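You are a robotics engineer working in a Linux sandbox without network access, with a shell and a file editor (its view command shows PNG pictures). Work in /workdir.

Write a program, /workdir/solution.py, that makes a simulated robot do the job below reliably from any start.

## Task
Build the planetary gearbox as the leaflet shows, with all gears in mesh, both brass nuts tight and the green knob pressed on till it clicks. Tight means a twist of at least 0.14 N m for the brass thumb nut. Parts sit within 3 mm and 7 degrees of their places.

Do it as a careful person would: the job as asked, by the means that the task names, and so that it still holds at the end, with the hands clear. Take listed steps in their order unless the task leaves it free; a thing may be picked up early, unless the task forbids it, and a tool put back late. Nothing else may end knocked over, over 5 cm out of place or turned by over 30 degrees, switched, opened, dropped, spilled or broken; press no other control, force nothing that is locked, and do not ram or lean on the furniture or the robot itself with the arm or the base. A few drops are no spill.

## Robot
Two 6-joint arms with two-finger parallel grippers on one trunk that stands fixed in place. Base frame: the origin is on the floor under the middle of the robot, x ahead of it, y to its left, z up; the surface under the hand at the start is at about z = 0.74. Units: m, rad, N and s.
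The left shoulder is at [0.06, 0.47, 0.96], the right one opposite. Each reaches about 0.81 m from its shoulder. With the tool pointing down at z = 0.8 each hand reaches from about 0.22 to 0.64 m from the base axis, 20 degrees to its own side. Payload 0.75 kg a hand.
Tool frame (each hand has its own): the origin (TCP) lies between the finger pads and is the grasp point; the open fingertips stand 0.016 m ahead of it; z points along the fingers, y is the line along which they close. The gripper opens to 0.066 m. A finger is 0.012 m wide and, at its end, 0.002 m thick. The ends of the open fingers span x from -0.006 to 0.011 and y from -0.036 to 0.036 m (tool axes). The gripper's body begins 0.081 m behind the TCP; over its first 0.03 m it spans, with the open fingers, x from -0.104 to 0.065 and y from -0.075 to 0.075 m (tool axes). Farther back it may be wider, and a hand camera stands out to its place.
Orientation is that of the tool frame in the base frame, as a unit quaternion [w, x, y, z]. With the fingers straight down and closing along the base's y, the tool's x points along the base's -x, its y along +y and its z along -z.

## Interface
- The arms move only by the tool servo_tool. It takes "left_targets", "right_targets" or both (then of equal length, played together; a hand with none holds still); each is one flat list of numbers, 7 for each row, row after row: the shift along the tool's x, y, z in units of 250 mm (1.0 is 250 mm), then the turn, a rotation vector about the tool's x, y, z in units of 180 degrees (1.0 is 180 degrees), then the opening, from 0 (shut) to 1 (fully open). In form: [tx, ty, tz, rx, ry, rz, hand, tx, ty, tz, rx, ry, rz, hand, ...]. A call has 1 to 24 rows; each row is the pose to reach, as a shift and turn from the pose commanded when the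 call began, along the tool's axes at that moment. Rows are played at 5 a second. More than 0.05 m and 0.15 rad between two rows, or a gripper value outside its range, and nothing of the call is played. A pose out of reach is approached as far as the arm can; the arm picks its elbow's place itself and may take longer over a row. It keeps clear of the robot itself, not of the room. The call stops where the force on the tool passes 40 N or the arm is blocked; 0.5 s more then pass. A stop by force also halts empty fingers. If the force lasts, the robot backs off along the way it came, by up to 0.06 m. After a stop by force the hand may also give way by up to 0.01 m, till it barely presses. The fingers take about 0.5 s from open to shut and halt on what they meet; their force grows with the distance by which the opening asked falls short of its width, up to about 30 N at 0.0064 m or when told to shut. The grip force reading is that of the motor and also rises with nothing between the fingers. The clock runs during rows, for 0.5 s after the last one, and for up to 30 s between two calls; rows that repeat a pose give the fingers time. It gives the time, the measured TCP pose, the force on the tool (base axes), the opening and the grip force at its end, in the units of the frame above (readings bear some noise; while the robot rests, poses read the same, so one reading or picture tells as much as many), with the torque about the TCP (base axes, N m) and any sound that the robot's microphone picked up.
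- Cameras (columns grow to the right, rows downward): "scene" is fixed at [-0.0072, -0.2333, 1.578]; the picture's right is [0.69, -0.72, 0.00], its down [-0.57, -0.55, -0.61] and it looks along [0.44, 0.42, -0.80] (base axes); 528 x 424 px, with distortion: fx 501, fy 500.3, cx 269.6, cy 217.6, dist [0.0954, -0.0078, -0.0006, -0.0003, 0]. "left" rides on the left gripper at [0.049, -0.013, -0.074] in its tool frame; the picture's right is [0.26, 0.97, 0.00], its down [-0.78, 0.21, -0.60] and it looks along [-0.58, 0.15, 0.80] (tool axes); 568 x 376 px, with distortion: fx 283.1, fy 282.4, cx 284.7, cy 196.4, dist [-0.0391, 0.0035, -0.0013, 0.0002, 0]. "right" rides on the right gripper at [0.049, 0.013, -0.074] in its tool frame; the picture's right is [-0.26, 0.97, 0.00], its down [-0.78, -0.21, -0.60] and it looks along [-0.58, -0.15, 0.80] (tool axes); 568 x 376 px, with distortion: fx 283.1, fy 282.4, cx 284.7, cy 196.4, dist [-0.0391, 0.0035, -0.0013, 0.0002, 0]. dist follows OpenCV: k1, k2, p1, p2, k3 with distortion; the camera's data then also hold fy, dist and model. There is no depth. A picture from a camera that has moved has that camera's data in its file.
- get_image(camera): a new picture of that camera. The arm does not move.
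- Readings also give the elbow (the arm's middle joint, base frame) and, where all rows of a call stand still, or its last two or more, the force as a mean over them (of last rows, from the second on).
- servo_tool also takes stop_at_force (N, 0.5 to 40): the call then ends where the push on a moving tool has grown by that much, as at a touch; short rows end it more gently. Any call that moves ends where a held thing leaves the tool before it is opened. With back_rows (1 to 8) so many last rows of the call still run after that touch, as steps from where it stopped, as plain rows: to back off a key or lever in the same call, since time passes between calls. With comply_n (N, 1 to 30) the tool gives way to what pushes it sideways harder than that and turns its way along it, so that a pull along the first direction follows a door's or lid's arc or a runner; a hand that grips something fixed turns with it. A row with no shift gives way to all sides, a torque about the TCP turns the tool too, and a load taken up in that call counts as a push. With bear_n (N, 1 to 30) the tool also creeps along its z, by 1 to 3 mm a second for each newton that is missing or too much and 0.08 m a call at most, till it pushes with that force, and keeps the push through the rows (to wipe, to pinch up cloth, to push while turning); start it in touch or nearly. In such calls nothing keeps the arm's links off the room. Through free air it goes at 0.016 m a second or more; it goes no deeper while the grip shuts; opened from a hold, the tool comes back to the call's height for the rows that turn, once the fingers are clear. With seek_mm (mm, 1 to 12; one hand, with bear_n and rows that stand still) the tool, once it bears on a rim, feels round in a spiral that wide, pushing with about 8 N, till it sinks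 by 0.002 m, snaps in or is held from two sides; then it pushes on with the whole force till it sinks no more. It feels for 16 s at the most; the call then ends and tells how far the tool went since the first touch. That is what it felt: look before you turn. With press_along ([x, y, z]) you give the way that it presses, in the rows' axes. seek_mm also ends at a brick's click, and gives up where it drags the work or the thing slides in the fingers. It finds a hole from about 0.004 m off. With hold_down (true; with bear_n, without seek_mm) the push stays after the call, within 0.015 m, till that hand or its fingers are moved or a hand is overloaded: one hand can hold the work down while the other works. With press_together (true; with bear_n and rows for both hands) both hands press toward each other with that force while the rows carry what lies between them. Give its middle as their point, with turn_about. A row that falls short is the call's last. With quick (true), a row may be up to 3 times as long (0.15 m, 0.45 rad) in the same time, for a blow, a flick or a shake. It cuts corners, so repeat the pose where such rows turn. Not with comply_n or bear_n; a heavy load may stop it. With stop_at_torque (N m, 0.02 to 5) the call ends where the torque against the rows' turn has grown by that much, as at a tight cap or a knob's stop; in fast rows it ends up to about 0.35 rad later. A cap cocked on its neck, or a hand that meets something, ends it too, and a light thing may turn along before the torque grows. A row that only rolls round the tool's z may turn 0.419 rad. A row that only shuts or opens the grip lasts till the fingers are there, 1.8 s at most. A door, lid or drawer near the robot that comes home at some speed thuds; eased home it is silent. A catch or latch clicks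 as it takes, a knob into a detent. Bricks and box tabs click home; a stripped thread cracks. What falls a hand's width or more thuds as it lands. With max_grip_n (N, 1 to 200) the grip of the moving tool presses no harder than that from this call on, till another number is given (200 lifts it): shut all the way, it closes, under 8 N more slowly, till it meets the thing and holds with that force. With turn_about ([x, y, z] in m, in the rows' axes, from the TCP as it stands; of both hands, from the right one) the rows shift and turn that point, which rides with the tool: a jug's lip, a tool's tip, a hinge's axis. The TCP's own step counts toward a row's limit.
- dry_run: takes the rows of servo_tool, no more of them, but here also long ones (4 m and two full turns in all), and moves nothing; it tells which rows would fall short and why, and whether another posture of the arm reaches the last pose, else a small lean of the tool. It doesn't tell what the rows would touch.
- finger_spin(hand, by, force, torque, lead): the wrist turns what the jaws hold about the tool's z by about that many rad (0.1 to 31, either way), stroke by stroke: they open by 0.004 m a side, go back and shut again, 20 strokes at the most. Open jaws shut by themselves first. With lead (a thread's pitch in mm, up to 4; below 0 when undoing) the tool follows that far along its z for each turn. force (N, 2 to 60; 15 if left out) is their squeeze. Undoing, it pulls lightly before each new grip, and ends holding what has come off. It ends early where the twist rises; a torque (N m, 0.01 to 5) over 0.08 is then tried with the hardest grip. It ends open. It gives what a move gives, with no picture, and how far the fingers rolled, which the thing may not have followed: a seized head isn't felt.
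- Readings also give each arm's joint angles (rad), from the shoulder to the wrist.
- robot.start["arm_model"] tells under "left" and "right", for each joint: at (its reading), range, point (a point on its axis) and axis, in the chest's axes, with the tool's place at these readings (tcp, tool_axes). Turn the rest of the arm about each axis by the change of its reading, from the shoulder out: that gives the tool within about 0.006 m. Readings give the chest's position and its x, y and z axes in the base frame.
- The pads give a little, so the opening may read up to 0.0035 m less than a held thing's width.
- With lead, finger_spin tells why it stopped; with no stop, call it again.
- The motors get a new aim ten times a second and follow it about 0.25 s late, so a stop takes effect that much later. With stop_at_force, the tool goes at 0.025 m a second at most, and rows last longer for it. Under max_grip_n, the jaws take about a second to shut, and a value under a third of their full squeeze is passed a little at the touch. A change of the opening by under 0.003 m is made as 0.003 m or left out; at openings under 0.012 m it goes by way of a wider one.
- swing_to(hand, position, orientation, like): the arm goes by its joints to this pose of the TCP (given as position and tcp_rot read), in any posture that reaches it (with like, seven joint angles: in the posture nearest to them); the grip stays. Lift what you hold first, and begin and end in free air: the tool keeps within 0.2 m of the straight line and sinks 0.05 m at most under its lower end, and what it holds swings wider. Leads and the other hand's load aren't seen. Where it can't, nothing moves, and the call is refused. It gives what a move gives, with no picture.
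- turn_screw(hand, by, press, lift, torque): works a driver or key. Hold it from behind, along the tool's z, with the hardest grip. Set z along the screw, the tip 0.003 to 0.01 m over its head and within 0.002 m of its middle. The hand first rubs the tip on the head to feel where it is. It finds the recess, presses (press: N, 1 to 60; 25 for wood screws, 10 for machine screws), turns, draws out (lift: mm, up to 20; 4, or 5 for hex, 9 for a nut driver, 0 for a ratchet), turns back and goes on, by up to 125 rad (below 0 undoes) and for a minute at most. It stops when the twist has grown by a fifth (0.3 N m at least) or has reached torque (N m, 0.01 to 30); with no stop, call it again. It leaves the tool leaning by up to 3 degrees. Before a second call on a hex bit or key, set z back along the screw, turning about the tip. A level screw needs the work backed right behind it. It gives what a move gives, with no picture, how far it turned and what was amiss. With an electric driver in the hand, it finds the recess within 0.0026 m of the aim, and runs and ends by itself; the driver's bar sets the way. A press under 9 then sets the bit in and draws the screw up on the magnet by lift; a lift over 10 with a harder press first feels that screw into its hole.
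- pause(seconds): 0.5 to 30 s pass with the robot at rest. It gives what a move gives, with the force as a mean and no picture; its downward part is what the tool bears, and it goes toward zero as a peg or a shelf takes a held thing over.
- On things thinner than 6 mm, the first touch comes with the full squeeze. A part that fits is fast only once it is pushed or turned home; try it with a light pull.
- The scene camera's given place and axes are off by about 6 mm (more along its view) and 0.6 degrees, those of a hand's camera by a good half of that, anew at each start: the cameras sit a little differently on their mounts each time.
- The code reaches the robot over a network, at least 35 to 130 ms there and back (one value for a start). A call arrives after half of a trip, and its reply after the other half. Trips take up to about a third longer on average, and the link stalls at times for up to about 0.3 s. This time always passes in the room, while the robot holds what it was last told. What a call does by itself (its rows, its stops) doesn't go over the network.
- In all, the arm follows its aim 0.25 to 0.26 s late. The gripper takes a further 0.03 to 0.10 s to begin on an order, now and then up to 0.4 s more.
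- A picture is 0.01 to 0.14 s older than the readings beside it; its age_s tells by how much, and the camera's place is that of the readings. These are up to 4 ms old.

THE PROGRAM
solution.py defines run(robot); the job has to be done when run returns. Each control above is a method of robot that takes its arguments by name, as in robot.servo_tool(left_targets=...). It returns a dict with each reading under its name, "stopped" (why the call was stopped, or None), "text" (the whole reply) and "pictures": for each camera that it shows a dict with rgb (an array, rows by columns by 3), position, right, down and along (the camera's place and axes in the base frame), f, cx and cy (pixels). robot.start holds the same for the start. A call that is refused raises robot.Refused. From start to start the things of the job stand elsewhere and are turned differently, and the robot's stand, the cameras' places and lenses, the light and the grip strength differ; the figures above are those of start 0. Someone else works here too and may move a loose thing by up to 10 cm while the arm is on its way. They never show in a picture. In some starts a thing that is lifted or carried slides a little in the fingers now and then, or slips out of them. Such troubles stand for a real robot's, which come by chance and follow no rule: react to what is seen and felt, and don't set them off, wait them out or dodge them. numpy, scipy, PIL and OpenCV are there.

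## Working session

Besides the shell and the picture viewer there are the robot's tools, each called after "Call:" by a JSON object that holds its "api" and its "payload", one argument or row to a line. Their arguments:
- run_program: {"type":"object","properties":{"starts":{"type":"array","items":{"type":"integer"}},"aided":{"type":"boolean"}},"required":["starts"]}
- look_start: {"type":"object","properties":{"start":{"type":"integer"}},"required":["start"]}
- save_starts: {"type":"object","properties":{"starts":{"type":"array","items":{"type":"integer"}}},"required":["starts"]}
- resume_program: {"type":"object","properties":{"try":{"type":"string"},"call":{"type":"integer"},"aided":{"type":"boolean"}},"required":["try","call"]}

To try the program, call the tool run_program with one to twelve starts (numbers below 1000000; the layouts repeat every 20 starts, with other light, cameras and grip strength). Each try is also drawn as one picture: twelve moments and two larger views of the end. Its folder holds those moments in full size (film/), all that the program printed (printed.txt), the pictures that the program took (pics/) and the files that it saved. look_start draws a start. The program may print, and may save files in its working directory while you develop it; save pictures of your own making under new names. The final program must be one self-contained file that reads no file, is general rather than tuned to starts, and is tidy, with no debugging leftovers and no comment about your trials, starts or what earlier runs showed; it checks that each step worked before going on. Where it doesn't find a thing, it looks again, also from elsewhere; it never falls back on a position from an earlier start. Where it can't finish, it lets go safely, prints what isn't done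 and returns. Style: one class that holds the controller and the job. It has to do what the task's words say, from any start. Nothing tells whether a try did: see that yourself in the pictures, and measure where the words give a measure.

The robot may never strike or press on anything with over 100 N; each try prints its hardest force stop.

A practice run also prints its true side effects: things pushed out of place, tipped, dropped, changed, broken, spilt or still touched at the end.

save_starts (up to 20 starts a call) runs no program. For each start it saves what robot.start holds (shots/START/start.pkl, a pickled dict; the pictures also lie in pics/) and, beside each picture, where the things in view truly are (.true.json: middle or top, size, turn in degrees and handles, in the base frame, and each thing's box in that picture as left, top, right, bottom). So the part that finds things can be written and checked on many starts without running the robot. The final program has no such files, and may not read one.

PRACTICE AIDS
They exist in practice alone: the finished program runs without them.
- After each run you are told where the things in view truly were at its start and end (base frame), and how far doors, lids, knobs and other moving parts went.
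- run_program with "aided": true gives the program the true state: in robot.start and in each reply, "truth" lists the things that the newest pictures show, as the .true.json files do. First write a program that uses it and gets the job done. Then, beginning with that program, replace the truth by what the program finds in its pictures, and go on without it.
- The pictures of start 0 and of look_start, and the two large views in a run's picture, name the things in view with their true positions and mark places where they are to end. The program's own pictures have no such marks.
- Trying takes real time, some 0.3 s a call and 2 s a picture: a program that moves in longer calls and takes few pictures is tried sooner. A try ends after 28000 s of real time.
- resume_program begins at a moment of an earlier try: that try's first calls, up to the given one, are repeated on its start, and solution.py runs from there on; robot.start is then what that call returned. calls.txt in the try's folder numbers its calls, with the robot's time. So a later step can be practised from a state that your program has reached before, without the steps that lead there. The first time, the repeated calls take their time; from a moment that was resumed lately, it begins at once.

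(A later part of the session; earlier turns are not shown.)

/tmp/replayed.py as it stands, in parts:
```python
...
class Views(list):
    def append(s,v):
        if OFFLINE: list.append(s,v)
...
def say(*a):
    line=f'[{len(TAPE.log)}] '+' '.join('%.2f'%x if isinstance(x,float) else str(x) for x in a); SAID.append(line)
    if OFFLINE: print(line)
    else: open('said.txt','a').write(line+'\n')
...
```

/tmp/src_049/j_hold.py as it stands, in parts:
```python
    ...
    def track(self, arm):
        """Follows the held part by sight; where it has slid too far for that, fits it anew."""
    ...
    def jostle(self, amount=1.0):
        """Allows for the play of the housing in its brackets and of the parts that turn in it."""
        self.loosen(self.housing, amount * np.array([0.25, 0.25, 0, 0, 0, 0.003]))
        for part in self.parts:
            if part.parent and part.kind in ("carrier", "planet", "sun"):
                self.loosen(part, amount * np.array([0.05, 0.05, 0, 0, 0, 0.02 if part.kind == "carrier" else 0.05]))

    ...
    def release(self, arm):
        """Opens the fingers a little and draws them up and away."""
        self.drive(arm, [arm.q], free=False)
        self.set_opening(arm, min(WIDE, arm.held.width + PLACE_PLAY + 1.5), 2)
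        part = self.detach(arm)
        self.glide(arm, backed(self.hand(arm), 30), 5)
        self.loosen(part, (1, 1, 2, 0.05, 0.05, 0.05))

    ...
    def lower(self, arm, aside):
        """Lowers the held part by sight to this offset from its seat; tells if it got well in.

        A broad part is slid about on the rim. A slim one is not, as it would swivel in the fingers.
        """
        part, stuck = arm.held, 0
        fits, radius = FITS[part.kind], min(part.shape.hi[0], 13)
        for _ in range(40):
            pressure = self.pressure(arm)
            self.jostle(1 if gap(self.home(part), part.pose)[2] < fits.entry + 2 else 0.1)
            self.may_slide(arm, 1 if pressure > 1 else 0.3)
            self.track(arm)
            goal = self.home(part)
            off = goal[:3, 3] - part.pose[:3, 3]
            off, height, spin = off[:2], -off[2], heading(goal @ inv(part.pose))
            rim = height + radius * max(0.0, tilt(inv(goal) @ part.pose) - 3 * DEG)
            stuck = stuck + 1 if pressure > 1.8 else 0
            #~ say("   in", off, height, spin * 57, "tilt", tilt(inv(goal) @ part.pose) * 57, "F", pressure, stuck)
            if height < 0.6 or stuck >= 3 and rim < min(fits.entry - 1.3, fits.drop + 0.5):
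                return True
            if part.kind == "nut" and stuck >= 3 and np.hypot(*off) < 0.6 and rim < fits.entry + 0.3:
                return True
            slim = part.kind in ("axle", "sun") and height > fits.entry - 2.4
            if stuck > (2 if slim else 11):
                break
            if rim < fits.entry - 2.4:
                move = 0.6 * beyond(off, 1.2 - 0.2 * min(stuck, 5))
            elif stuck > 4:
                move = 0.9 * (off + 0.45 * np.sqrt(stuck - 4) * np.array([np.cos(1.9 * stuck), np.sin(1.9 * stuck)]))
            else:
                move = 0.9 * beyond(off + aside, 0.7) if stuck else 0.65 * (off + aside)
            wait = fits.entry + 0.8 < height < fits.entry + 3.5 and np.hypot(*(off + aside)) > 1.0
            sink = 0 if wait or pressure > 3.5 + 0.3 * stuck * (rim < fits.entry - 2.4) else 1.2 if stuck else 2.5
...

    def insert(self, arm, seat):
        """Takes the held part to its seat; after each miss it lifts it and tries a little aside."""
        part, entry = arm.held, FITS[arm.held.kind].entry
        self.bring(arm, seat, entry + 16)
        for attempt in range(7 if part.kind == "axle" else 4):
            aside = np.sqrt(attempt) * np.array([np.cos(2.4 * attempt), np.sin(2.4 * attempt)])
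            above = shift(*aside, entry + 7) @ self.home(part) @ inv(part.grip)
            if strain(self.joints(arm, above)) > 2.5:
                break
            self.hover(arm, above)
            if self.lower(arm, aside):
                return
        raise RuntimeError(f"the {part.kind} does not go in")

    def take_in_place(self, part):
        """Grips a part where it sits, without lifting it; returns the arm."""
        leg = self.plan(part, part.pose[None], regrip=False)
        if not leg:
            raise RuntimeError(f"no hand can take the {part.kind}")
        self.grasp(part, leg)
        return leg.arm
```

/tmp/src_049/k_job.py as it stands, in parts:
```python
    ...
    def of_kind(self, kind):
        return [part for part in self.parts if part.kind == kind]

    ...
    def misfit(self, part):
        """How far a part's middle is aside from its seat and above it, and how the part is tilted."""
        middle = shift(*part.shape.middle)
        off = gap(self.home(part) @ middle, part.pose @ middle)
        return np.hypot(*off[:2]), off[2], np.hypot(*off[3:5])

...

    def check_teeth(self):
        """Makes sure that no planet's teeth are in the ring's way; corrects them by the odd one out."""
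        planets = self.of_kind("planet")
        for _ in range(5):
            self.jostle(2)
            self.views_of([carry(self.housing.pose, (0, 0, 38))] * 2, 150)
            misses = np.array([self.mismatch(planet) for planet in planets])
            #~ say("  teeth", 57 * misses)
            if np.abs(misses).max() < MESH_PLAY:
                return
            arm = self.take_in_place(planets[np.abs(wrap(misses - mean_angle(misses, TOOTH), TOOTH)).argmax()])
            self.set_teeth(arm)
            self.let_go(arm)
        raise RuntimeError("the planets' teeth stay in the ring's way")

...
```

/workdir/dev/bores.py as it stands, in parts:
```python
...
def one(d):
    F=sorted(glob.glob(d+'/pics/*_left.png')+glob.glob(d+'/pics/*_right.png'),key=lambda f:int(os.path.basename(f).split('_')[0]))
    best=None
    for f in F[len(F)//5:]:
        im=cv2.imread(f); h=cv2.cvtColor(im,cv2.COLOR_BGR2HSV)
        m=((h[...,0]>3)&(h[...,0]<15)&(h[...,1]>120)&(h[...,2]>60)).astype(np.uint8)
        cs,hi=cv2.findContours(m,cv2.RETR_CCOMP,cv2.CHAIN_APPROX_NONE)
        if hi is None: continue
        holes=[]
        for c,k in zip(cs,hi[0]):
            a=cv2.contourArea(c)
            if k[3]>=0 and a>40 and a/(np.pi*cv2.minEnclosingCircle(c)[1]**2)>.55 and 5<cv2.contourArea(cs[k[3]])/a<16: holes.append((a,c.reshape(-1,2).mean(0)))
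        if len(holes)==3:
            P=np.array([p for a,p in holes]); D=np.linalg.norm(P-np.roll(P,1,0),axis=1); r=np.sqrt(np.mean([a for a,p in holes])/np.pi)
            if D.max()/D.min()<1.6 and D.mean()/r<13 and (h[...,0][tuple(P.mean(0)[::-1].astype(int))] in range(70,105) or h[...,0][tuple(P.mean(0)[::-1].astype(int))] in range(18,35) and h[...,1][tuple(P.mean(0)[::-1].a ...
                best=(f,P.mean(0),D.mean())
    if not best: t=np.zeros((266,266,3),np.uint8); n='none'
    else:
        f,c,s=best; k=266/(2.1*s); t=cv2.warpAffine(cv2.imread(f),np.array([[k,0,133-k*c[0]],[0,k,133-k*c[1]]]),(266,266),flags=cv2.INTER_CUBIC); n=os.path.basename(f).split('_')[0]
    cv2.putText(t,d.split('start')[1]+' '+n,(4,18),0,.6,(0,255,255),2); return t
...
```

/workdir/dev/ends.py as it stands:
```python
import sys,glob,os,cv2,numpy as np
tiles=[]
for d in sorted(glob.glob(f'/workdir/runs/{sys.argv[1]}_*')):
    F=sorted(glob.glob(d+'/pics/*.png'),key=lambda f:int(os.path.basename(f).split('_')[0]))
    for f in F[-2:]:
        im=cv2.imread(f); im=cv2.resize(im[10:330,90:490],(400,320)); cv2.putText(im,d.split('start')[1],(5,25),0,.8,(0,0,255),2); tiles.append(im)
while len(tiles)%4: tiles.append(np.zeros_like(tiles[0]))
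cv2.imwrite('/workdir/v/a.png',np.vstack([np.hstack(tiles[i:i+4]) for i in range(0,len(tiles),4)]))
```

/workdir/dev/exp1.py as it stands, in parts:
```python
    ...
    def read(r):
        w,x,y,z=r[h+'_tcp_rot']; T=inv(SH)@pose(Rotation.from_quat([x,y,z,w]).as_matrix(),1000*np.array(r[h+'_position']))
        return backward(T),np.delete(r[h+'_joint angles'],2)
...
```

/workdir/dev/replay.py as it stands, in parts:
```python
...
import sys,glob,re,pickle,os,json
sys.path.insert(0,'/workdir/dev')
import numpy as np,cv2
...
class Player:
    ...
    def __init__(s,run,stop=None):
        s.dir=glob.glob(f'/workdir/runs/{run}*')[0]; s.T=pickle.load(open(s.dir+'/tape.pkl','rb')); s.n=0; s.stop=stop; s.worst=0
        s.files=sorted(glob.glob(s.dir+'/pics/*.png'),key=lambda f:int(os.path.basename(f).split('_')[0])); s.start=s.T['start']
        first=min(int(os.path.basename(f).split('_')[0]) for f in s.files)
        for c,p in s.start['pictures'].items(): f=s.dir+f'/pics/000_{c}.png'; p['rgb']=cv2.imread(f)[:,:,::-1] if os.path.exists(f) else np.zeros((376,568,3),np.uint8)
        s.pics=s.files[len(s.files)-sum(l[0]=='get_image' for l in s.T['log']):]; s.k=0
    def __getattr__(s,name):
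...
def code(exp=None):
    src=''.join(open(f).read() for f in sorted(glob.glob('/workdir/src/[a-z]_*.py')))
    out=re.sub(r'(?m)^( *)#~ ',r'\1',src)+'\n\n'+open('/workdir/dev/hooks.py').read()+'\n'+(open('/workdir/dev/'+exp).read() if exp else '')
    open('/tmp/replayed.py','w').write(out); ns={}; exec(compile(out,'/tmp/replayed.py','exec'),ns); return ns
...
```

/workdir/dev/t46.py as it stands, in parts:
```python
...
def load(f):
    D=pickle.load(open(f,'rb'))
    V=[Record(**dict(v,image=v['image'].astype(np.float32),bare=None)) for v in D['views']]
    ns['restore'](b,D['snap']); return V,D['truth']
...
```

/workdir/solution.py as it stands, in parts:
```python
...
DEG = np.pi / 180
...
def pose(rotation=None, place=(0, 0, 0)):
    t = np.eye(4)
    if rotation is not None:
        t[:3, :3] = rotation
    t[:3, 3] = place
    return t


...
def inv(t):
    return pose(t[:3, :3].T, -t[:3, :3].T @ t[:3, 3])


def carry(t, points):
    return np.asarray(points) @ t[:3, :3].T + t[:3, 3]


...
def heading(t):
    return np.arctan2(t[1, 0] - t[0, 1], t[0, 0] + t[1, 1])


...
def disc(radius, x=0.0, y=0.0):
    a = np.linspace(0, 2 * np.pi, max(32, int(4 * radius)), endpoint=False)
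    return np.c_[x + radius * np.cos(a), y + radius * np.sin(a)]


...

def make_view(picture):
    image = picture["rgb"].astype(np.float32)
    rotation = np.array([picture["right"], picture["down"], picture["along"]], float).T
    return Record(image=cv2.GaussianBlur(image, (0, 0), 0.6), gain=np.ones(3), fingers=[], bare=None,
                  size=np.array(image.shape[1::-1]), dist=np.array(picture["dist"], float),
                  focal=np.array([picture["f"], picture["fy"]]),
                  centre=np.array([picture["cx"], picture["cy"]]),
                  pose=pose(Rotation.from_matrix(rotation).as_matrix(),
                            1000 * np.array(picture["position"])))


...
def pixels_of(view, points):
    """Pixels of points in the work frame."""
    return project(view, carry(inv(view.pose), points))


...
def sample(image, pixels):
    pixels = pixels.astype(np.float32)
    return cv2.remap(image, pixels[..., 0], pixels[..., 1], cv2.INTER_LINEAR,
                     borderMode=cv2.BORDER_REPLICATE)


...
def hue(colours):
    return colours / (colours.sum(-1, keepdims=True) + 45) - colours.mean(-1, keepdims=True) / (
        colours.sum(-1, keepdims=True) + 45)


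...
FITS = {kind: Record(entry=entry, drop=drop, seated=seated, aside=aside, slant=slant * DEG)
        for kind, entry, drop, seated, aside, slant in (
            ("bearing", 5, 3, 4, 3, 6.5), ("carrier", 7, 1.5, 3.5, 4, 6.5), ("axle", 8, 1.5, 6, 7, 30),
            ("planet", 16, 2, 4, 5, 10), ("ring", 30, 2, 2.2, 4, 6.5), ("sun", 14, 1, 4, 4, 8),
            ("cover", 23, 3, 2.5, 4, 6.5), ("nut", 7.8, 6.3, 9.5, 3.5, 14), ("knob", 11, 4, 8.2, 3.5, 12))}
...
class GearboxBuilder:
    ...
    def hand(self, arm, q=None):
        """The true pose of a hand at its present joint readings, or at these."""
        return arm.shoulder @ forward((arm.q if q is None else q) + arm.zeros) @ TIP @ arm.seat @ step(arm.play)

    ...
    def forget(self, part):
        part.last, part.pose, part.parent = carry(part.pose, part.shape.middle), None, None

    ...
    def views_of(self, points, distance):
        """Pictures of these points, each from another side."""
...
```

View /workdir/v/a.png

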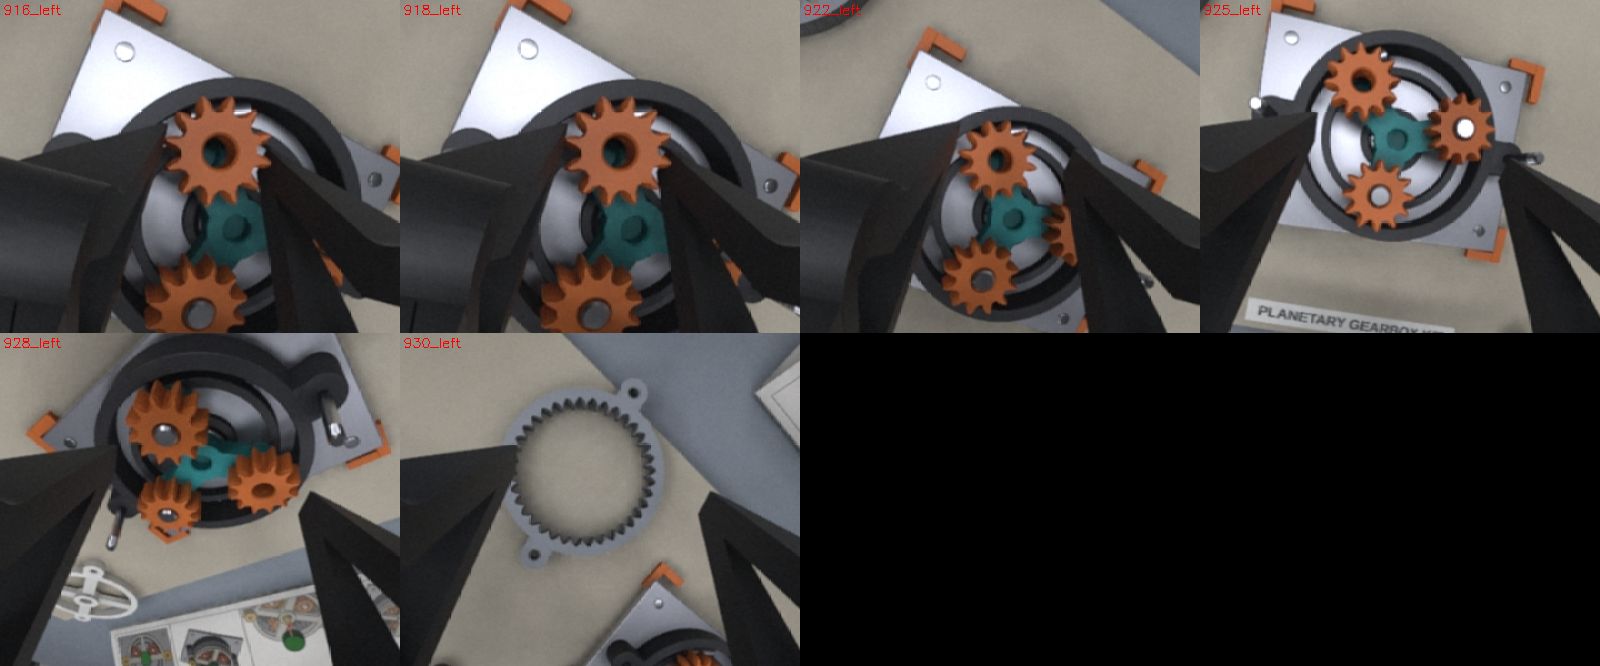

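```bash
cd /workdir && cp -r src /tmp/src_050 && python - <<'E'
def sub(f,a,b):
    s=open(f).read(); assert s.count(a)==1,(f,a,s.count(a)); open(f,'w').write(s.replace(a,b))
h='src/j_hold.py'; k='src/k_job.py'
sub(h,"        part, stuck = arm.held, 0\n","        part, stuck, start = arm.held, 0, self.hand(arm)\n")
sub(h,"""            if stuck > (2 if slim else 11):
""","""            # A planet that swings the carrier along would have the hand chase its teeth ever farther round.
            chasing = part.kind == "planet" and abs(heading(self.hand(arm) @ inv(start))) > 20 * DEG
            if chasing or stuck > (2 if slim else 11):
""")
sub(h,"    def insert(self, arm, seat):\n",'''    def on_axle(self, arm):
        """Tells if the held planet is seen well down on its axle, which lifting it could draw out."""
        self.jostle()
        self.track(arm)
        aside, height, _ = self.misfit(arm.held)
        return aside < FITS["planet"].aside and height < FITS["planet"].entry - 4

    def insert(self, arm, seat):
''')
sub(h,"""        raise RuntimeError(f"the {part.kind} does not go in")
""","""            if part.kind == "planet" and self.on_axle(arm):
                self.release(arm)
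                break
        raise RuntimeError(f"the {part.kind} does not go in")
""")
sub(k,"    def check_teeth(self):\n",'''    def check_axle(self, planet, views):
        """Makes sure that a planet sits on an axle; if not, takes hold of it so that it is put aside.

        An axle's top is grey. An empty bore shows the colour of the planet or of the carrier.
        """
        top = planet.pose[:3, 3] + np.insert(disc(1.8), 2, 15.5, axis=1)
        tints = [np.median(np.linalg.norm(hue(sample(view.image, pixels_of(view, top[None])) / view.gain), axis=2))
                 for view in views]
        if min(tints, default=0) > 0.06:
            axle = min(self.of_kind("axle"), key=lambda axle: np.linalg.norm(axle.pose[:2, 3] - planet.pose[:2, 3]))
            self.forget(axle)
            axle.done = planet.done = False
            self.take_in_place(planet)
            raise RuntimeError("a planet has no axle")

    def check_teeth(self):
''')
sub(k,'''"""Makes sure that no planet's teeth are in the ring's way; corrects them by the odd one out."""''','''"""Makes sure that the planets are on axles, with no teeth in the ring's way; corrects the odd one out."""''')
sub(k,"""            self.views_of([carry(self.housing.pose, (0, 0, 38))] * 2, 150)
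""","""            views = self.views_of([carry(self.housing.pose, (0, 0, 38))] * 2, 150)
            for planet in planets:
                self.check_axle(planet, views)
""")
E
python dev/build.py final && diff /tmp/final_050.py solution.py; sed -n '50,86p;282,309p;1129,1150p' solution.py; cat dev/hooks.py | head -70; cat dev/e_all.py; ls runs/049_*| head -20; python dev/lint.py 2>&1 | tail
```

```text
2418 lines
2004c2004
<         part, stuck = arm.held, 0
---
>         part, stuck, start = arm.held, 0, self.hand(arm)
2021c2021,2023
<             if stuck > (2 if slim else 11):
---
>             # A planet that swings the carrier along would have the hand chase its teeth ever farther round.
>             chasing = part.kind == "planet" and abs(heading(self.hand(arm) @ inv(start))) > 20 * DEG
>             if chasing or stuck > (2 if slim else 11):
2036a2039,2045
>     def on_axle(self, arm):
>         """Tells if the held planet is seen well down on its axle, which lifting it could draw out."""
>         self.jostle()
>         self.track(arm)
>         aside, height, _ = self.misfit(arm.held)
>         return aside < FITS["planet"].aside and height < FITS["planet"].entry - 4
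> 
2048a2058,2060
>             if part.kind == "planet" and self.on_axle(arm):
>                 self.release(arm)
>                 break
2271a2284,2298
>     def check_axle(self, planet, views):
>         """Makes sure that a planet sits on an axle; if not, takes hold of it so that it is put aside.
> 
>         An axle's top is grey. An empty bore shows the colour of the planet or of the carrier.
>         """
>         top = planet.pose[:3, 3] + np.insert(disc(1.8), 2, 15.5, axis=1)
>         tints = [np.median(np.linalg.norm(hue(sample(view.image, pixels_of(view, top[None])) / view.gain), axis=2))
>                  for view in views]
>         if min(tints, default=0) > 0.06:
>             axle = min(self.of_kind("axle"), key=lambda axle: np.linalg.norm(axle.pose[:2, 3] - planet.pose[:2, 3]))
>             self.forget(axle)
>             axle.done = planet.done = False
>             self.take_in_place(planet)
>             raise RuntimeError("a planet has no axle")
> 
2273c2300
<         """Makes sure that no planet's teeth are in the ring's way; corrects them by the odd one out."""
---
>         """Makes sure that the planets are on axles, with no teeth in the ring's way; corrects the odd one out."""
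2277c2304,2306
<             self.views_of([carry(self.housing.pose, (0, 0, 38))] * 2, 150)
---
>             views = self.views_of([carry(self.housing.pose, (0, 0, 38))] * 2, 150)
>             for planet in planets:
>                 self.check_axle(planet, views)
def turn(x=0.0, y=0.0, z=0.0):
    return pose(cv2.Rodrigues(np.array([x, y, z], float))[0])


def inv(t):
    return pose(t[:3, :3].T, -t[:3, :3].T @ t[:3, 3])


def carry(t, points):
    return np.asarray(points) @ t[:3, :3].T + t[:3, 3]


def step(v):
    """The pose of a shift v[:3] and a rotation vector v[3:]."""
    return shift(*v[:3]) @ turn(*v[3:])


def gap(a, b):
    """The step that leads from pose a to pose b, in the axes of a."""
    d = inv(a) @ b
    return np.r_[d[:3, 3], Rotation.from_matrix(d[:3, :3]).as_rotvec()]


def lifted(t, height):
    return shift(z=height) @ t


def tilt(t):
    return np.arccos(np.clip(t[2, 2], -1, 1))


def heading(t):
    return np.arctan2(t[1, 0] - t[0, 1], t[0, 0] + t[1, 1])


# ---------------------------------------------------------------- shapes

def distort(view, flat):
    k1, k2, p1, p2 = view.dist[:4]
    x, y = flat[..., 0], flat[..., 1]
    r2 = np.minimum(x * x + y * y, 3.0)
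    scale = 1 + k1 * r2 + k2 * r2 * r2
    return np.stack([x * scale + 2 * p1 * x * y + p2 * (r2 + 2 * x * x),
                     y * scale + p1 * (r2 + 2 * y * y) + 2 * p2 * x * y], -1)


def project(view, points):
    """Pixels of points in the camera's frame."""
    return distort(view, points[..., :2] / np.maximum(points[..., 2:], 1.0)) * view.focal + view.centre


def pixels_of(view, points):
    """Pixels of points in the work frame."""
    return project(view, carry(inv(view.pose), points))


def rays(view, pixels):
    """Directions in the work frame through these pixels."""
    seen = (np.asarray(pixels, float) - view.centre) / view.focal
    flat = seen.copy()
    for _ in range(4):
        flat += seen - distort(view, flat)
    return unit(np.concatenate([flat, np.ones_like(flat[..., :1])], -1)) @ view.pose[:3, :3].T


    def note(self, reply):
        """Takes in the readings of a reply."""
        self.listen(reply)
        for arm in self.arms:
            tool = shift(*-arm.origin) @ tool_pose(reply, arm.name)
            moved = np.full(6, 1e3) if arm.q is None else gap(forward(arm.q), tool)
            kept = 0.93 * np.exp(-np.linalg.norm(moved[:3]) / 120 - np.linalg.norm(moved[3:]) / 0.5)
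            play = slice(arm.slot + 15, arm.slot + 21)
            self.spread[play] *= kept
            self.spread[:, play] *= kept
            self.spread[play, play] += np.diag(PLAY_DOUBT ** 2) * (1 - kept * kept)
            arm.q, arm.play = backward(tool), kept * arm.play
            arm.opening, arm.posture = 1000 * reply[arm.name + "_width"], reply[arm.name + "_joint angles"]
            arm.force = (reply.get(arm.name + "_mean force") or reply[arm.name + "_contact_force"])[2]
            if arm.held:
                arm.held.pose = self.hand(arm) @ arm.held.grip
        return reply

    def hand(self, arm, q=None):
        """The true pose of a hand at its present joint readings, or at these."""
        return arm.shoulder @ forward((arm.q if q is None else q) + arm.zeros) @ TIP @ arm.seat @ step(arm.play)

import pickle,time,traceback,base64,copy
np.set_printoptions(precision=2,suppress=True,linewidth=200)
class Views(list):
    def append(s,v):
        if OFFLINE: list.append(s,v)
TRACE=[];VIEWS=Views();SAID=[];SNAP=None;SNAPS=[];OFFLINE=False
def say(*a):
    line=f'[{len(TAPE.log)}] '+' '.join('%.2f'%x if isinstance(x,float) else str(x) for x in a); SAID.append(line)
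    if OFFLINE: print(line)
    else: open('said.txt','a').write(line+'\n')
def strip(r):
    r=dict(r); r['pictures']={c:{k:v for k,v in p.items() if k!='rgb'} for c,p in r.get('pictures',{}).items()}; return r
class Tape:
    def __init__(s,robot): s.r=robot; s.start=robot.start; s.Refused=robot.Refused; s.log=[]; s.truth=robot.start.get('truth')
    def __getattr__(s,name):
        def call(**k):
            try: r=getattr(s.r,name)(**k)
            except s.Refused as e:
                s.log.append((name,k,str(e))); say('REFUSED',name,str(e)[:300]); raise
            s.log.append((name,k,strip(r)))
            if r.get('truth'): s.truth=r['truth']
            return r
        return call
def snapshot(b,tag):
    say('SNAP',tag)
    d=dict(spread=b.spread.copy(),arms=[{k:copy.deepcopy(v) for k,v in vars(a).items() if k!='held'} for a in b.arms],
           parts=[{k:(v.name if k=='arm' and v else v.slot if k=='parent' and v else copy.deepcopy(v)) for k,v in vars(p).items() if k!='shape'} for p in [b.housing]+b.parts])
    SNAPS.append((len(TAPE.log),tag,d))
    if tag=='trouble': dump()
def dump():
    if not OFFLINE: pickle.dump(dict(start=strip(TAPE.start),log=TAPE.log,trace=TRACE,snaps=SNAPS,snap=SNAP),open('tape.pkl','wb'))
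def restore(b,d):
    b.spread=d['spread'].copy(); b.overview=[]; b.take_stock=lambda:None
    for a,x in zip(b.arms,d['arms']): vars(a).update(copy.deepcopy(x)); a.held=None
    for p,x in zip([b.housing]+b.parts,d['parts']):
        vars(p).update(copy.deepcopy(x))
        if p.parent: p.parent=([b.housing]+b.parts)[(p.parent-42)//6]
        if 'left' not in x: p.left=THREAD
        if 'missed' not in x: p.missed=p.searches=0
        if 'idling' not in x: p.idling=False
        if 'pushed' not in x: p.pushed=False
        if 'done' not in x: p.done=bool(p.parent)
        if p.pose is not None: p.shape=shape_at(b.shapes,p.kind,p.pose)
        if p.arm: p.arm=[a for a in b.arms if a.name==p.arm][0]; p.arm.held=p; p.shape=b.shapes[p.kind]
def run(robot):
    global TAPE,B
    TAPE=Tape(robot); t=time.process_time()
    try:
        B=GearboxBuilder(TAPE)
        if SNAP: restore(B,pickle.loads(base64.b64decode(SNAP)))
        experiment(B)
    except Exception: 
        say(traceback.format_exc()); print(traceback.format_exc()[-150:])
    import resource; print('calls',len(TAPE.log),'cpu',round(time.process_time()-t),'MB',resource.getrusage(resource.RUSAGE_SELF).ru_maxrss//1024)
    dump()
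NAME={'bearing':'bearing','carrier':'carrier','axle':'axle','planet':'planet gear','ring':'ring gear','sun':'sun','cover':'cover','nut':'nut','knob':'knob','housing':'housing'}
def truths(kind,truth=None):
    T=truth or TAPE.truth or []; O=[t for t in list(T)+list(TAPE.start.get('truth') or []) if 'board' in t['name']]
    if not O: return []
    return [dict(t,at=1000*(np.array(t['centre'])-[*O[0]['centre'][:2],.752])) for t in T if NAME[kind] in t['name']]
def err(b,part):
    T=truths(part.kind)
    if not T: return ''
    m=carry(part.pose,b.shapes[part.kind].middle); t=min(T,key=lambda t:np.linalg.norm(t['at']-m))
    return f"err {(m-t['at']).round(1)} true {t['at'].round(0)} tilt {tilt(part.pose)/DEG:.0f}/{t['tilt']:.0f}"
def cheat(b,V):
    T=[]
    for l in [TAPE.start]+[l[2] for l in TAPE.log]:
        for t in l.get('truth') or []:
            if not any(u['name']==t['name'] and np.linalg.norm(np.subtract(u['centre'],t['centre']))<.004 for u in T): T.append(t)
def experiment(b): b.build()
runs/049_start321:
calls.txt
film
film.png
pics
printed.txt
said.txt
solution.py
tape.pkl

runs/049_start322:
calls.txt
film
film.png
pics
printed.txt
said.txt
solution.py
tape.pkl

attrs never read [None]
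undefined set()
```

```bash
cd /workdir && cat > /tmp/t_axle.py <<'E'
import sys,glob,json; sys.path.insert(0,'/workdir/dev')
from replay import *
ns=code('e_all.py'); ns['OFFLINE']=True; ns['say']=lambda *a:None
G=ns['GearboxBuilder']; orig=G.check_axle
def tints(planet,views):
    top=planet.pose[:3,3]+np.insert(ns['disc'](1.8),2,15.5,axis=1)
    return [round(float(np.median(np.linalg.norm(ns['hue'](ns['sample'](v.image,ns['pixels_of'](v,top[None]))/v.gain),axis=2))),3) for v in views]
def spy(s,planet,views): print('  ',tints(planet,views),end=''); orig(s,planet,views)
G.check_axle=spy; b=None
for d in sorted(glob.glob('/workdir/runs/049_*')):
    P=Player(os.path.basename(d)); S=[s for s in P.T['snaps'] if sum(p['done'] for p in s[2]['parts'][1:])==8]
    if not S: print(d,'no snap',[s[1] for s in P.T['snaps']]); continue
    n,tag,st=S[0]; ns['TAPE']=ns['Tape'](P); b=b or G(ns['TAPE']); b.robot=ns['TAPE']; ns['restore'](b,st)
    P.n=n; P.k=sum(l[0]=='get_image' for l in P.T['log'][:n]); print(d[-3:],tag,end='')
    try: b.check_teeth(); print(' ok')
    except BaseException as e: print(' ->',repr(e))
# the empty bore of 407
for n,uv in ((925,(110+163*.9,20+80*.9)),(928,(110+263*.9,20+157*.9))):
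    j=json.load(open(f'/workdir/runs/054_start407/pics/{n}_left.json')); j['rgb']=cv2.imread(f'/workdir/runs/054_start407/pics/{n}_left.png')[:,:,::-1]
    v=ns['make_view'](j); at=v.pose[:3,3]+150*ns['rays'](v,np.array([uv]))[0]
    print(n,tints(ns['Record'](pose=ns['shift'](*(at-[0,0,15.5]))),[v]))
E
timeout 150 python /tmp/t_axle.py; python -m pyflakes solution.py 2>&1 | head; awk 'length>120' solution.py | wc -l; grep -c "say(\|#~" solution.py
```

```text
321 planet   [0.009, 0.014]   [0.009, 0.012]   [0.003, 0.021] ok
322 planet   [0.008, 0.009]   [0.04, 0.008]   [0.006, 0.008] ok
326 planet   [0.009, 0.009]   [0.014, 0.01]   [0.013, 0.01] ok
327 planet   [0.009, 0.009]   [0.009, 0.011]   [0.008, 0.011]   [0.009, 0.009]   [0.009, 0.009]   [0.007, 0.009] ok
329 planet   [0.01, 0.007]   [0.008, 0.01]   [0.008, 0.009] ok
333 planet   [0.035, 0.008]   [0.01, 0.007]   [0.035, 0.01] ok
334 planet   [0.008, 0.015]   [0.01, 0.01]   [0.008, 0.01] ok
335 planet   [0.01, 0.01]   [0.01, 0.006]   [0.004, 0.011] ok
925 [0.096]
928 [0.239]
python3.13: No module named pyflakes
0
0
```

```bash
cd /workdir && cp solution.py /tmp/final_055.py
```

```text
(no output)
```

Call:
{"api": "run_program", "payload": {
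  "starts": [447,448,449,450,451,452,453,454]
}}

```text
start 447: the program ran to its end; ended at 3237 s after 1685 calls; force stops 0; side effects: none; picture: runs/055_start447/film.png
truly, at the start (base frame, m): black ball bearing middle [0.535, 0.215, 0.756], turned -90.0 degrees; teal planet carrier middle [0.468, 0.399, 0.752], turned -138.0 degrees; steel planet axle middle [0.434, 0.071, 0.745], turned 142.0 degrees; orange planet gear middle [0.545, -0.05, 0.759], turned -90.0 degrees; steel planet axle middle [0.461, 0.279, 0.764], turned -37.0 degrees; orange planet gear middle [0.55, -0.161, 0.759], turned 156.0 degrees; steel planet axle middle [0.534, 0.173, 0.764], turned -5.0 degrees; orange planet gear middle [0.49, -0.114, 0.759], turned 42.0 degrees; grey ring gear middle [0.649, 0.236, 0.759], turned 11.0 degrees; yellow sun gear middle [0.598, -0.29, 0.763], turned 154.0 degrees; white gearbox cover middle [0.669, -0.147, 0.758], turned -58.0 degrees; brass thumb nut middle [0.459, -0.038, 0.758], turned -10.0 degrees; brass thumb nut middle [0.441, -0.076, 0.749], turned 91.0 degrees; green drive knob middle [0.473, -0.188, 0.759], turned -2.0 degrees; black gearbox housing middle [0.58, 0.07, 0.779], turned -90.0 degrees; gearbox kit board middle [0.58, 0.07, 0.75], turned -90.0 degrees
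truly, at the end (base frame, m): black ball bearing middle [0.581, 0.069, 0.762], turned 6.0 degrees; teal planet carrier middle [0.574, 0.071, 0.767], turned 69.0 degrees; orange planet gear middle [0.604, 0.088, 0.783], turned -125.0 degrees; steel planet axle middle [0.553, 0.079, 0.78], turned 116.0 degrees; orange planet gear middle [0.586, 0.039, 0.783], turned -125.0 degrees; steel planet axle middle [0.604, 0.088, 0.78], turned 55.0 degrees; orange planet gear middle [0.553, 0.079, 0.783], turned -156.0 degrees; grey ring gear middle [0.581, 0.069, 0.783], turned 90.0 degrees; yellow sun gear middle [0.581, 0.069, 0.792], turned -80.0 degrees; white gearbox cover middle [0.581, 0.069, 0.796], turned -90.0 degrees; brass thumb nut middle [0.581, 0.131, 0.805], turned -77.0 degrees; brass thumb nut middle [0.581, 0.007, 0.805], turned -71.0 degrees; green drive knob middle [0.581, 0.069, 0.812], turned -80.0 degrees
The gearbox is built.

start 448: the program ran to its end; ended at 2635 s after 1419 calls; force stops 0; side effects: none; picture: runs/055_start448/film.png
truly, at the start (base frame, m): black ball bearing middle [0.475, 0.193, 0.756], turned 27.0 degrees; teal planet carrier middle [0.49, 0.396, 0.76], turned -3.0 degrees; steel planet axle middle [0.571, 0.382, 0.764], turned 81.0 degrees; orange planet gear middle [0.389, 0.029, 0.754], turned 12.0 degrees; steel planet axle middle [0.413, 0.397, 0.752], turned 48.0 degrees; orange planet gear middle [0.437, -0.179, 0.759], turned 149.0 degrees; steel planet axle middle [0.413, 0.37, 0.764], turned 74.0 degrees; orange planet gear middle [0.606, -0.182, 0.759], turned 31.0 degrees; grey ring gear middle [0.627, 0.221, 0.759], turned -176.0 degrees; yellow sun gear middle [0.416, -0.282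, 0.763], turned 53.0 degrees; white gearbox cover middle [0.629, -0.083, 0.758], turned 180.0 degrees; brass thumb nut middle [0.391, -0.041, 0.75], turned 105.0 degrees; brass thumb nut middle [0.385, -0.214, 0.746], turned 162.0 degrees; green drive knob middle [0.39, -0.118, 0.754], turned -107.0 degrees; black gearbox housing middle [0.53, 0.07, 0.779], turned -90.0 degrees; gearbox kit board middle [0.53, 0.07, 0.75], turned -90.0 degrees
truly, at the end (base frame, m): orange planet gear middle [0.542, 0.098, 0.783], turned 116.0 degrees; orange planet gear middle [0.55, 0.047, 0.783], turned 85.0 degrees; grey ring gear middle [0.531, 0.069, 0.783], turned -90.0 degrees; white gearbox cover middle [0.531, 0.069, 0.796], turned 90.0 degrees; brass thumb nut middle [0.531, 0.132, 0.805], turned 159.0 degrees; brass thumb nut middle [0.531, 0.008, 0.805], turned -147.0 degrees; green drive knob middle [0.532, 0.07, 0.812], turned -15.0 degrees
Trying again: the knob does not go in.
The gearbox is built.

start 449: the program ran to its end; ended at 2040 s after 1124 calls; force stops 0; side effects: none; picture: runs/055_start449/film.png
truly, at the start (base frame, m): black ball bearing middle [0.366, 0.331, 0.756], turned 91.0 degrees; teal planet carrier middle [0.375, 0.258, 0.762], turned -33.0 degrees; steel planet axle middle [0.451, 0.309, 0.764], turned -76.0 degrees; orange planet gear middle [0.395, -0.1, 0.759], turned -90.0 degrees; orange planet gear middle [0.375, -0.203, 0.759], turned -45.0 degrees; steel planet axle middle [0.29, 0.321, 0.752], turned -127.0 degrees; orange planet gear middle [0.276, -0.134, 0.747], turned -105.0 degrees; grey ring gear middle [0.492, 0.215, 0.759], turned -90.0 degrees; yellow sun gear middle [0.323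, -0.359, 0.757], turned 2.0 degrees; white gearbox cover middle [0.52, -0.224, 0.758], turned 63.0 degrees; brass thumb nut middle [0.308, -0.089, 0.758], turned -176.0 degrees; brass thumb nut middle [0.288, -0.241, 0.746], turned 116.0 degrees; green drive knob middle [0.321, -0.196, 0.759], turned 85.0 degrees; black gearbox housing middle [0.43, 0.02, 0.779], turned -90.0 degrees; gearbox kit board middle [0.43, 0.02, 0.75], turned -90.0 degrees; leaflet middle [0.734, -0.029, 0.873], turned -94.0 degrees
truly, at the end (base frame, m): teal planet carrier middle [0.423, 0.018, 0.767], turned 105.0 degrees; steel planet axle middle [0.438, 0.049, 0.78], turned 69.0 degrees; orange planet gear middle [0.451, -0.001, 0.783], turned -107.0 degrees; steel planet axle middle [0.402, 0.012, 0.78], turned -57.0 degrees; orange planet gear middle [0.402, 0.013, 0.783], turned 15.0 degrees; orange planet gear middle [0.438, 0.049, 0.783], turned 164.0 degrees; grey ring gear middle [0.43, 0.02, 0.783], turned -90.0 degrees; yellow sun gear middle [0.43, 0.02, 0.792], turned 120.0 degrees; white gearbox cover middle [0.43, 0.02, 0.796], turned 90.0 degrees; brass thumb nut middle [0.431, 0.082, 0.805], turned -98.0 degrees; brass thumb nut middle [0.43, -0.042, 0.805], turned 17.0 degrees; green drive knob middle [0.43, 0.02, 0.812], turned 21.0 degrees; blue cloth middle [0.614, 0.465, 0.763], its own corners [[0.537, 0.488, 0.741], [0.544, 0.376, 0.747], [0.691, 0.499, 0.741], [0.598, 0.526, 0.758]], 21% lying open
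Trying again: the fingers did not close on the cover as planned.
Trying again: the fingers did not close on the cover as planned.
The gearbox is built.

start 450: the program ran to its end; ended at 2517 s after 1406 calls; force stops 0; side effects: none; picture: runs/055_start450/film.png
truly, at the start (base frame, m): black ball bearing middle [0.448, 0.33, 0.756], turned 97.0 degrees; teal planet carrier middle [0.333, 0.267, 0.749], turned 74.0 degrees; steel planet axle middle [0.338, -0.055, 0.752], turned -138.0 degrees; orange planet gear middle [0.445, -0.1, 0.759], turned -90.0 degrees; steel planet axle middle [0.308, 0.003, 0.745], turned 91.0 degrees; orange planet gear middle [0.445, -0.155, 0.759], turned -90.0 degrees; steel planet axle middle [0.354, -0.114, 0.764], turned -26.0 degrees; orange planet gear middle [0.445, -0.21, 0.759], turned -90.0 degrees; grey ring gear middle [0.534, 0.281, 0.759], turned 89.0 degrees; yellow sun gear middle [0.47, -0.336, 0.763], turned -155.0 degrees; white gearbox cover middle [0.542, -0.175, 0.758], turned -90.0 degrees; brass thumb nut middle [0.326, 0.14, 0.746], turned 32.0 degrees; brass thumb nut middle [0.385, -0.13, 0.758], turned 71.0 degrees; green drive knob middle [0.332, -0.181, 0.747], turned 83.0 degrees; black gearbox housing middle [0.48, 0.02, 0.779], turned -90.0 degrees; gearbox kit board middle [0.48, 0.02, 0.75], turned -90.0 degrees
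truly, at the end (base frame, m): orange planet gear middle [0.465, -0.005, 0.783], turned 168.0 degrees; grey ring gear middle [0.481, 0.02, 0.783], turned 90.0 degrees; white gearbox cover middle [0.481, 0.02, 0.796], turned -90.0 degrees; brass thumb nut middle [0.481, -0.042, 0.805], turned 78.0 degrees; green drive knob middle [0.481, 0.021, 0.812], turned -14.0 degrees
The gearbox is built.

start 451: the program ran to its end; ended at 2324 s after 1255 calls; force stops 1, the hardest at 40 N; side effects: none; picture: runs/055_start451/film.png
truly, at the start (base frame, m): black ball bearing middle [0.505, 0.312, 0.756], turned 172.0 degrees; teal planet carrier middle [0.425, 0.447, 0.753], turned -145.0 degrees; steel planet axle middle [0.458, 0.251, 0.764], turned 121.0 degrees; orange planet gear middle [0.386, 0.091, 0.753], turned 2.0 degrees; steel planet axle middle [0.495, 0.447, 0.752], turned -67.0 degrees; orange planet gear middle [0.495, -0.055, 0.759], turned -90.0 degrees; steel planet axle middle [0.47, 0.219, 0.764], turned -138.0 degrees; orange planet gear middle [0.501, -0.132, 0.759], turned 120.0 degrees; grey ring gear middle [0.592, 0.315, 0.759], turned -90.0 degrees; yellow sun gear middle [0.487, -0.243, 0.763], turned -56.0 degrees; white gearbox cover middle [0.613, -0.043, 0.758], turned 92.0 degrees; brass thumb nut middle [0.5, 0.004, 0.758], turned 45.0 degrees; brass thumb nut middle [0.383, -0.135, 0.746], turned -2.0 degrees; green drive knob middle [0.43, -0.074, 0.759], turned 18.0 degrees; black gearbox housing middle [0.53, 0.12, 0.779], turned -90.0 degrees; gearbox kit board middle [0.53, 0.12, 0.75], turned -90.0 degrees
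truly, at the end (base frame, m): teal planet carrier middle [0.531, 0.128, 0.767], turned -1.0 degrees; orange planet gear middle [0.505, 0.105, 0.783], turned -162.0 degrees; steel planet axle middle [0.557, 0.105, 0.78], turned -21.0 degrees; orange planet gear middle [0.532, 0.15, 0.783], turned -163.0 degrees; steel planet axle middle [0.505, 0.105, 0.78], turned -151.0 degrees; orange planet gear middle [0.557, 0.105, 0.783], turned 137.0 degrees; grey ring gear middle [0.531, 0.12, 0.783], turned -90.0 degrees; yellow sun gear middle [0.531, 0.12, 0.792], turned 115.0 degrees; white gearbox cover middle [0.531, 0.12, 0.796], turned 90.0 degrees; brass thumb nut middle [0.531, 0.182, 0.805], turned -72.0 degrees; brass thumb nut middle [0.531, 0.058, 0.805], turned 3.0 degrees; green drive knob middle [0.531, 0.12, 0.812], turned -17.0 degrees
The gearbox is built.

start 452: the program ran to its end; ended at 2074 s after 1118 calls; force stops 0; side effects: none; picture: runs/055_start452/film.png
truly, at the start (base frame, m): black ball bearing middle [0.391, 0.187, 0.756], turned 44.0 degrees; teal planet carrier middle [0.43, 0.276, 0.76], turned -96.0 degrees; steel planet axle middle [0.34, 0.017, 0.752], turned 73.0 degrees; orange planet gear middle [0.334, -0.136, 0.753], turned -135.0 degrees; steel planet axle middle [0.424, 0.148, 0.764], turned 148.0 degrees; orange planet gear middle [0.426, -0.207, 0.759], turned 119.0 degrees; steel planet axle middle [0.436, 0.187, 0.764], turned 176.0 degrees; orange planet gear middle [0.445, -0.26, 0.759], turned -90.0 degrees; grey ring gear middle [0.538, 0.195, 0.759], turned -86.0 degrees; yellow sun gear middle [0.478, -0.393, 0.763], turned -94.0 degrees; white gearbox cover middle [0.576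, -0.27, 0.758], turned -105.0 degrees; brass thumb nut middle [0.336, -0.021, 0.746], turned -145.0 degrees; brass thumb nut middle [0.356, -0.209, 0.758], turned -157.0 degrees; green drive knob middle [0.357, -0.271, 0.759], turned -145.0 degrees; black gearbox housing middle [0.48, -0.03, 0.779], turned -90.0 degrees; gearbox kit board middle [0.48, -0.03, 0.75], turned -90.0 degrees
truly, at the end (base frame, m): teal planet carrier middle [0.474, -0.026, 0.767], turned 62.0 degrees; steel planet axle middle [0.482, -0.059, 0.78], turned 56.0 degrees; orange planet gear middle [0.506, -0.014, 0.783], turned 99.0 degrees; steel planet axle middle [0.506, -0.013, 0.78], turned -93.0 degrees; orange planet gear middle [0.482, -0.059, 0.783], turned 68.0 degrees; steel planet axle middle [0.455, -0.016, 0.78], turned -129.0 degrees; orange planet gear middle [0.454, -0.016, 0.783], turned 42.0 degrees; grey ring gear middle [0.481, -0.03, 0.783], turned -90.0 degrees; yellow sun gear middle [0.481, -0.029, 0.792], turned -110.0 degrees; white gearbox cover middle [0.481, -0.03, 0.796], turned -90.0 degrees; brass thumb nut middle [0.481, 0.032, 0.805], turned 112.0 degrees
The gearbox is built.

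start 453: the program ran to its end; ended at 2126 s after 1124 calls; force stops 0; side effects: none; picture: runs/055_start453/film.png
truly, at the start (base frame, m): black ball bearing middle [0.381, 0.243, 0.756], turned 35.0 degrees; teal planet carrier middle [0.282, 0.368, 0.749], turned 84.0 degrees; steel planet axle middle [0.431, 0.224, 0.764], turned 111.0 degrees; orange planet gear middle [0.395, 0.0, 0.759], turned -90.0 degrees; steel planet axle middle [0.434, 0.021, 0.764], turned 38.0 degrees; orange planet gear middle [0.395, -0.055, 0.759], turned -90.0 degrees; steel planet axle middle [0.291, 0.147, 0.752], turned -170.0 degrees; orange planet gear middle [0.395, -0.11, 0.759], turned -90.0 degrees; grey ring gear middle [0.509, 0.367, 0.759], turned 63.0 degrees; yellow sun gear middle [0.386, -0.254, 0.763], turned 68.0 degrees; white gearbox cover middle [0.522, -0.139, 0.758], turned -111.0 degrees; brass thumb nut middle [0.276, 0.045, 0.746], turned -177.0 degrees; brass thumb nut middle [0.349, -0.068, 0.758], turned -36.0 degrees; green drive knob middle [0.289, -0.184, 0.754], turned 129.0 degrees; black gearbox housing middle [0.43, 0.12, 0.779], turned -90.0 degrees; gearbox kit board middle [0.43, 0.12, 0.75], turned -90.0 degrees
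truly, at the end (base frame, m): orange planet gear middle [0.402, 0.111, 0.783], turned 157.0 degrees; grey ring gear middle [0.43, 0.121, 0.783], turned -90.0 degrees; white gearbox cover middle [0.43, 0.121, 0.796], turned -90.0 degrees; brass thumb nut middle [0.43, 0.058, 0.805], turned 174.0 degrees; green drive knob middle [0.43, 0.121, 0.812], turned 35.0 degrees; blue cloth middle [0.614, 0.565, 0.763], its own corners [[0.537, 0.588, 0.741], [0.544, 0.476, 0.747], [0.691, 0.599, 0.741], [0.598, 0.626, 0.758]], 21% lying open
Trying again: the nut cannot be taken to its place in this grip.
The gearbox is built.

start 454: the program ran to its end; ended at 2102 s after 1144 calls; force stops 1, the hardest at 40 N; side effects: none; picture: runs/055_start454/film.png
truly, at the start (base frame, m): black ball bearing middle [0.45, 0.293, 0.756], turned 52.0 degrees; teal planet carrier middle [0.397, 0.2, 0.753], turned -137.0 degrees; steel planet axle middle [0.386, 0.478, 0.752], turned -83.0 degrees; orange planet gear middle [0.495, 0.05, 0.759], turned -90.0 degrees; steel planet axle middle [0.411, 0.503, 0.752], turned 151.0 degrees; orange planet gear middle [0.495, -0.005, 0.759], turned -90.0 degrees; steel planet axle middle [0.523, 0.477, 0.764], turned -107.0 degrees; orange planet gear middle [0.495, -0.06, 0.759], turned -90.0 degrees; grey ring gear middle [0.592, 0.365, 0.759], turned -90.0 degrees; yellow sun gear middle [0.436, -0.204, 0.753], turned 119.0 degrees; white gearbox cover middle [0.621, -0.108, 0.758], turned 71.0 degrees; brass thumb nut middle [0.417, 0.034, 0.758], turned -145.0 degrees; brass thumb nut middle [0.447, -0.063, 0.758], turned -80.0 degrees; green drive knob middle [0.392, -0.08, 0.755], turned 61.0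 degrees; black gearbox housing middle [0.53, 0.17, 0.779], turned -90.0 degrees; gearbox kit board middle [0.53, 0.17, 0.75], turned -90.0 degrees
truly, at the end (base frame, m): black ball bearing middle [0.531, 0.169, 0.762], turned -143.0 degrees; teal planet carrier middle [0.536, 0.175, 0.767], turned -42.0 degrees; orange planet gear middle [0.502, 0.176, 0.783], turned -174.0 degrees; steel planet axle middle [0.541, 0.141, 0.78], turned -159.0 degrees; orange planet gear middle [0.551, 0.192, 0.783], turned 8.0 degrees; orange planet gear middle [0.541, 0.141, 0.783], turned -144.0 degrees; grey ring gear middle [0.531, 0.17, 0.783], turned 90.0 degrees; yellow sun gear middle [0.532, 0.169, 0.792], turned -166.0 degrees; white gearbox cover middle [0.531, 0.17, 0.796], turned 90.0 degrees; brass thumb nut middle [0.531, 0.107, 0.805], turned -126.0 degrees; brass thumb nut middle [0.531, 0.231, 0.805], turned -163.0 degrees; green drive knob middle [0.532, 0.169, 0.812], turned 30.0 degrees
Trying again: the fingers do not get round the knob.
The gearbox is built.
```

```bash
cd /workdir && python dev/bores.py 055 && cp v/a.png v/bores.png && python dev/ends.py 055 && cp v/a.png v/ends.png && cat > dev/bearing.py <<'E'
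"""bearing.py BATCH... : for each try, pictures from just before the carrier comes over the housing"""
import sys,glob,os,cv2,numpy as np
from multiprocessing import Pool
def one(d):
    F=sorted(glob.glob(d+'/pics/*_left.png')+glob.glob(d+'/pics/*_right.png'),key=lambda f:int(os.path.basename(f).split('_')[0])); F=F[20:len(F)//2]
    hit=None
    for k,f in enumerate(F):
        h=cv2.cvtColor(cv2.imread(f),cv2.COLOR_BGR2HSV)[60:240,200:370]
        teal=((h[...,0]>75)&(h[...,0]<98)&(h[...,1]>90)&(h[...,2]>40)).sum()
        if teal>1200: hit=k; break
    T=[]
    for k in (range(hit-8,hit) if hit else [0]*8):
        im=cv2.resize(cv2.imread(F[max(k,0)])[20:320,110:470],(200,167),interpolation=cv2.INTER_AREA); cv2.putText(im,d[-3:]+' '+os.path.basename(F[max(k,0)])[:-4],(3,14),0,.45,(0,0,255),1); T.append(im)
    return np.hstack(T)
D=[d for b in sys.argv[1:] for d in sorted(glob.glob(f'/workdir/runs/{b}*'))]
cv2.imwrite('/workdir/v/bearing.png',np.vstack(Pool(2).map(one,D)))
E
python dev/bearing.py 055; cmp solution.py /tmp/final_055.py && echo same
```

```text
same
```

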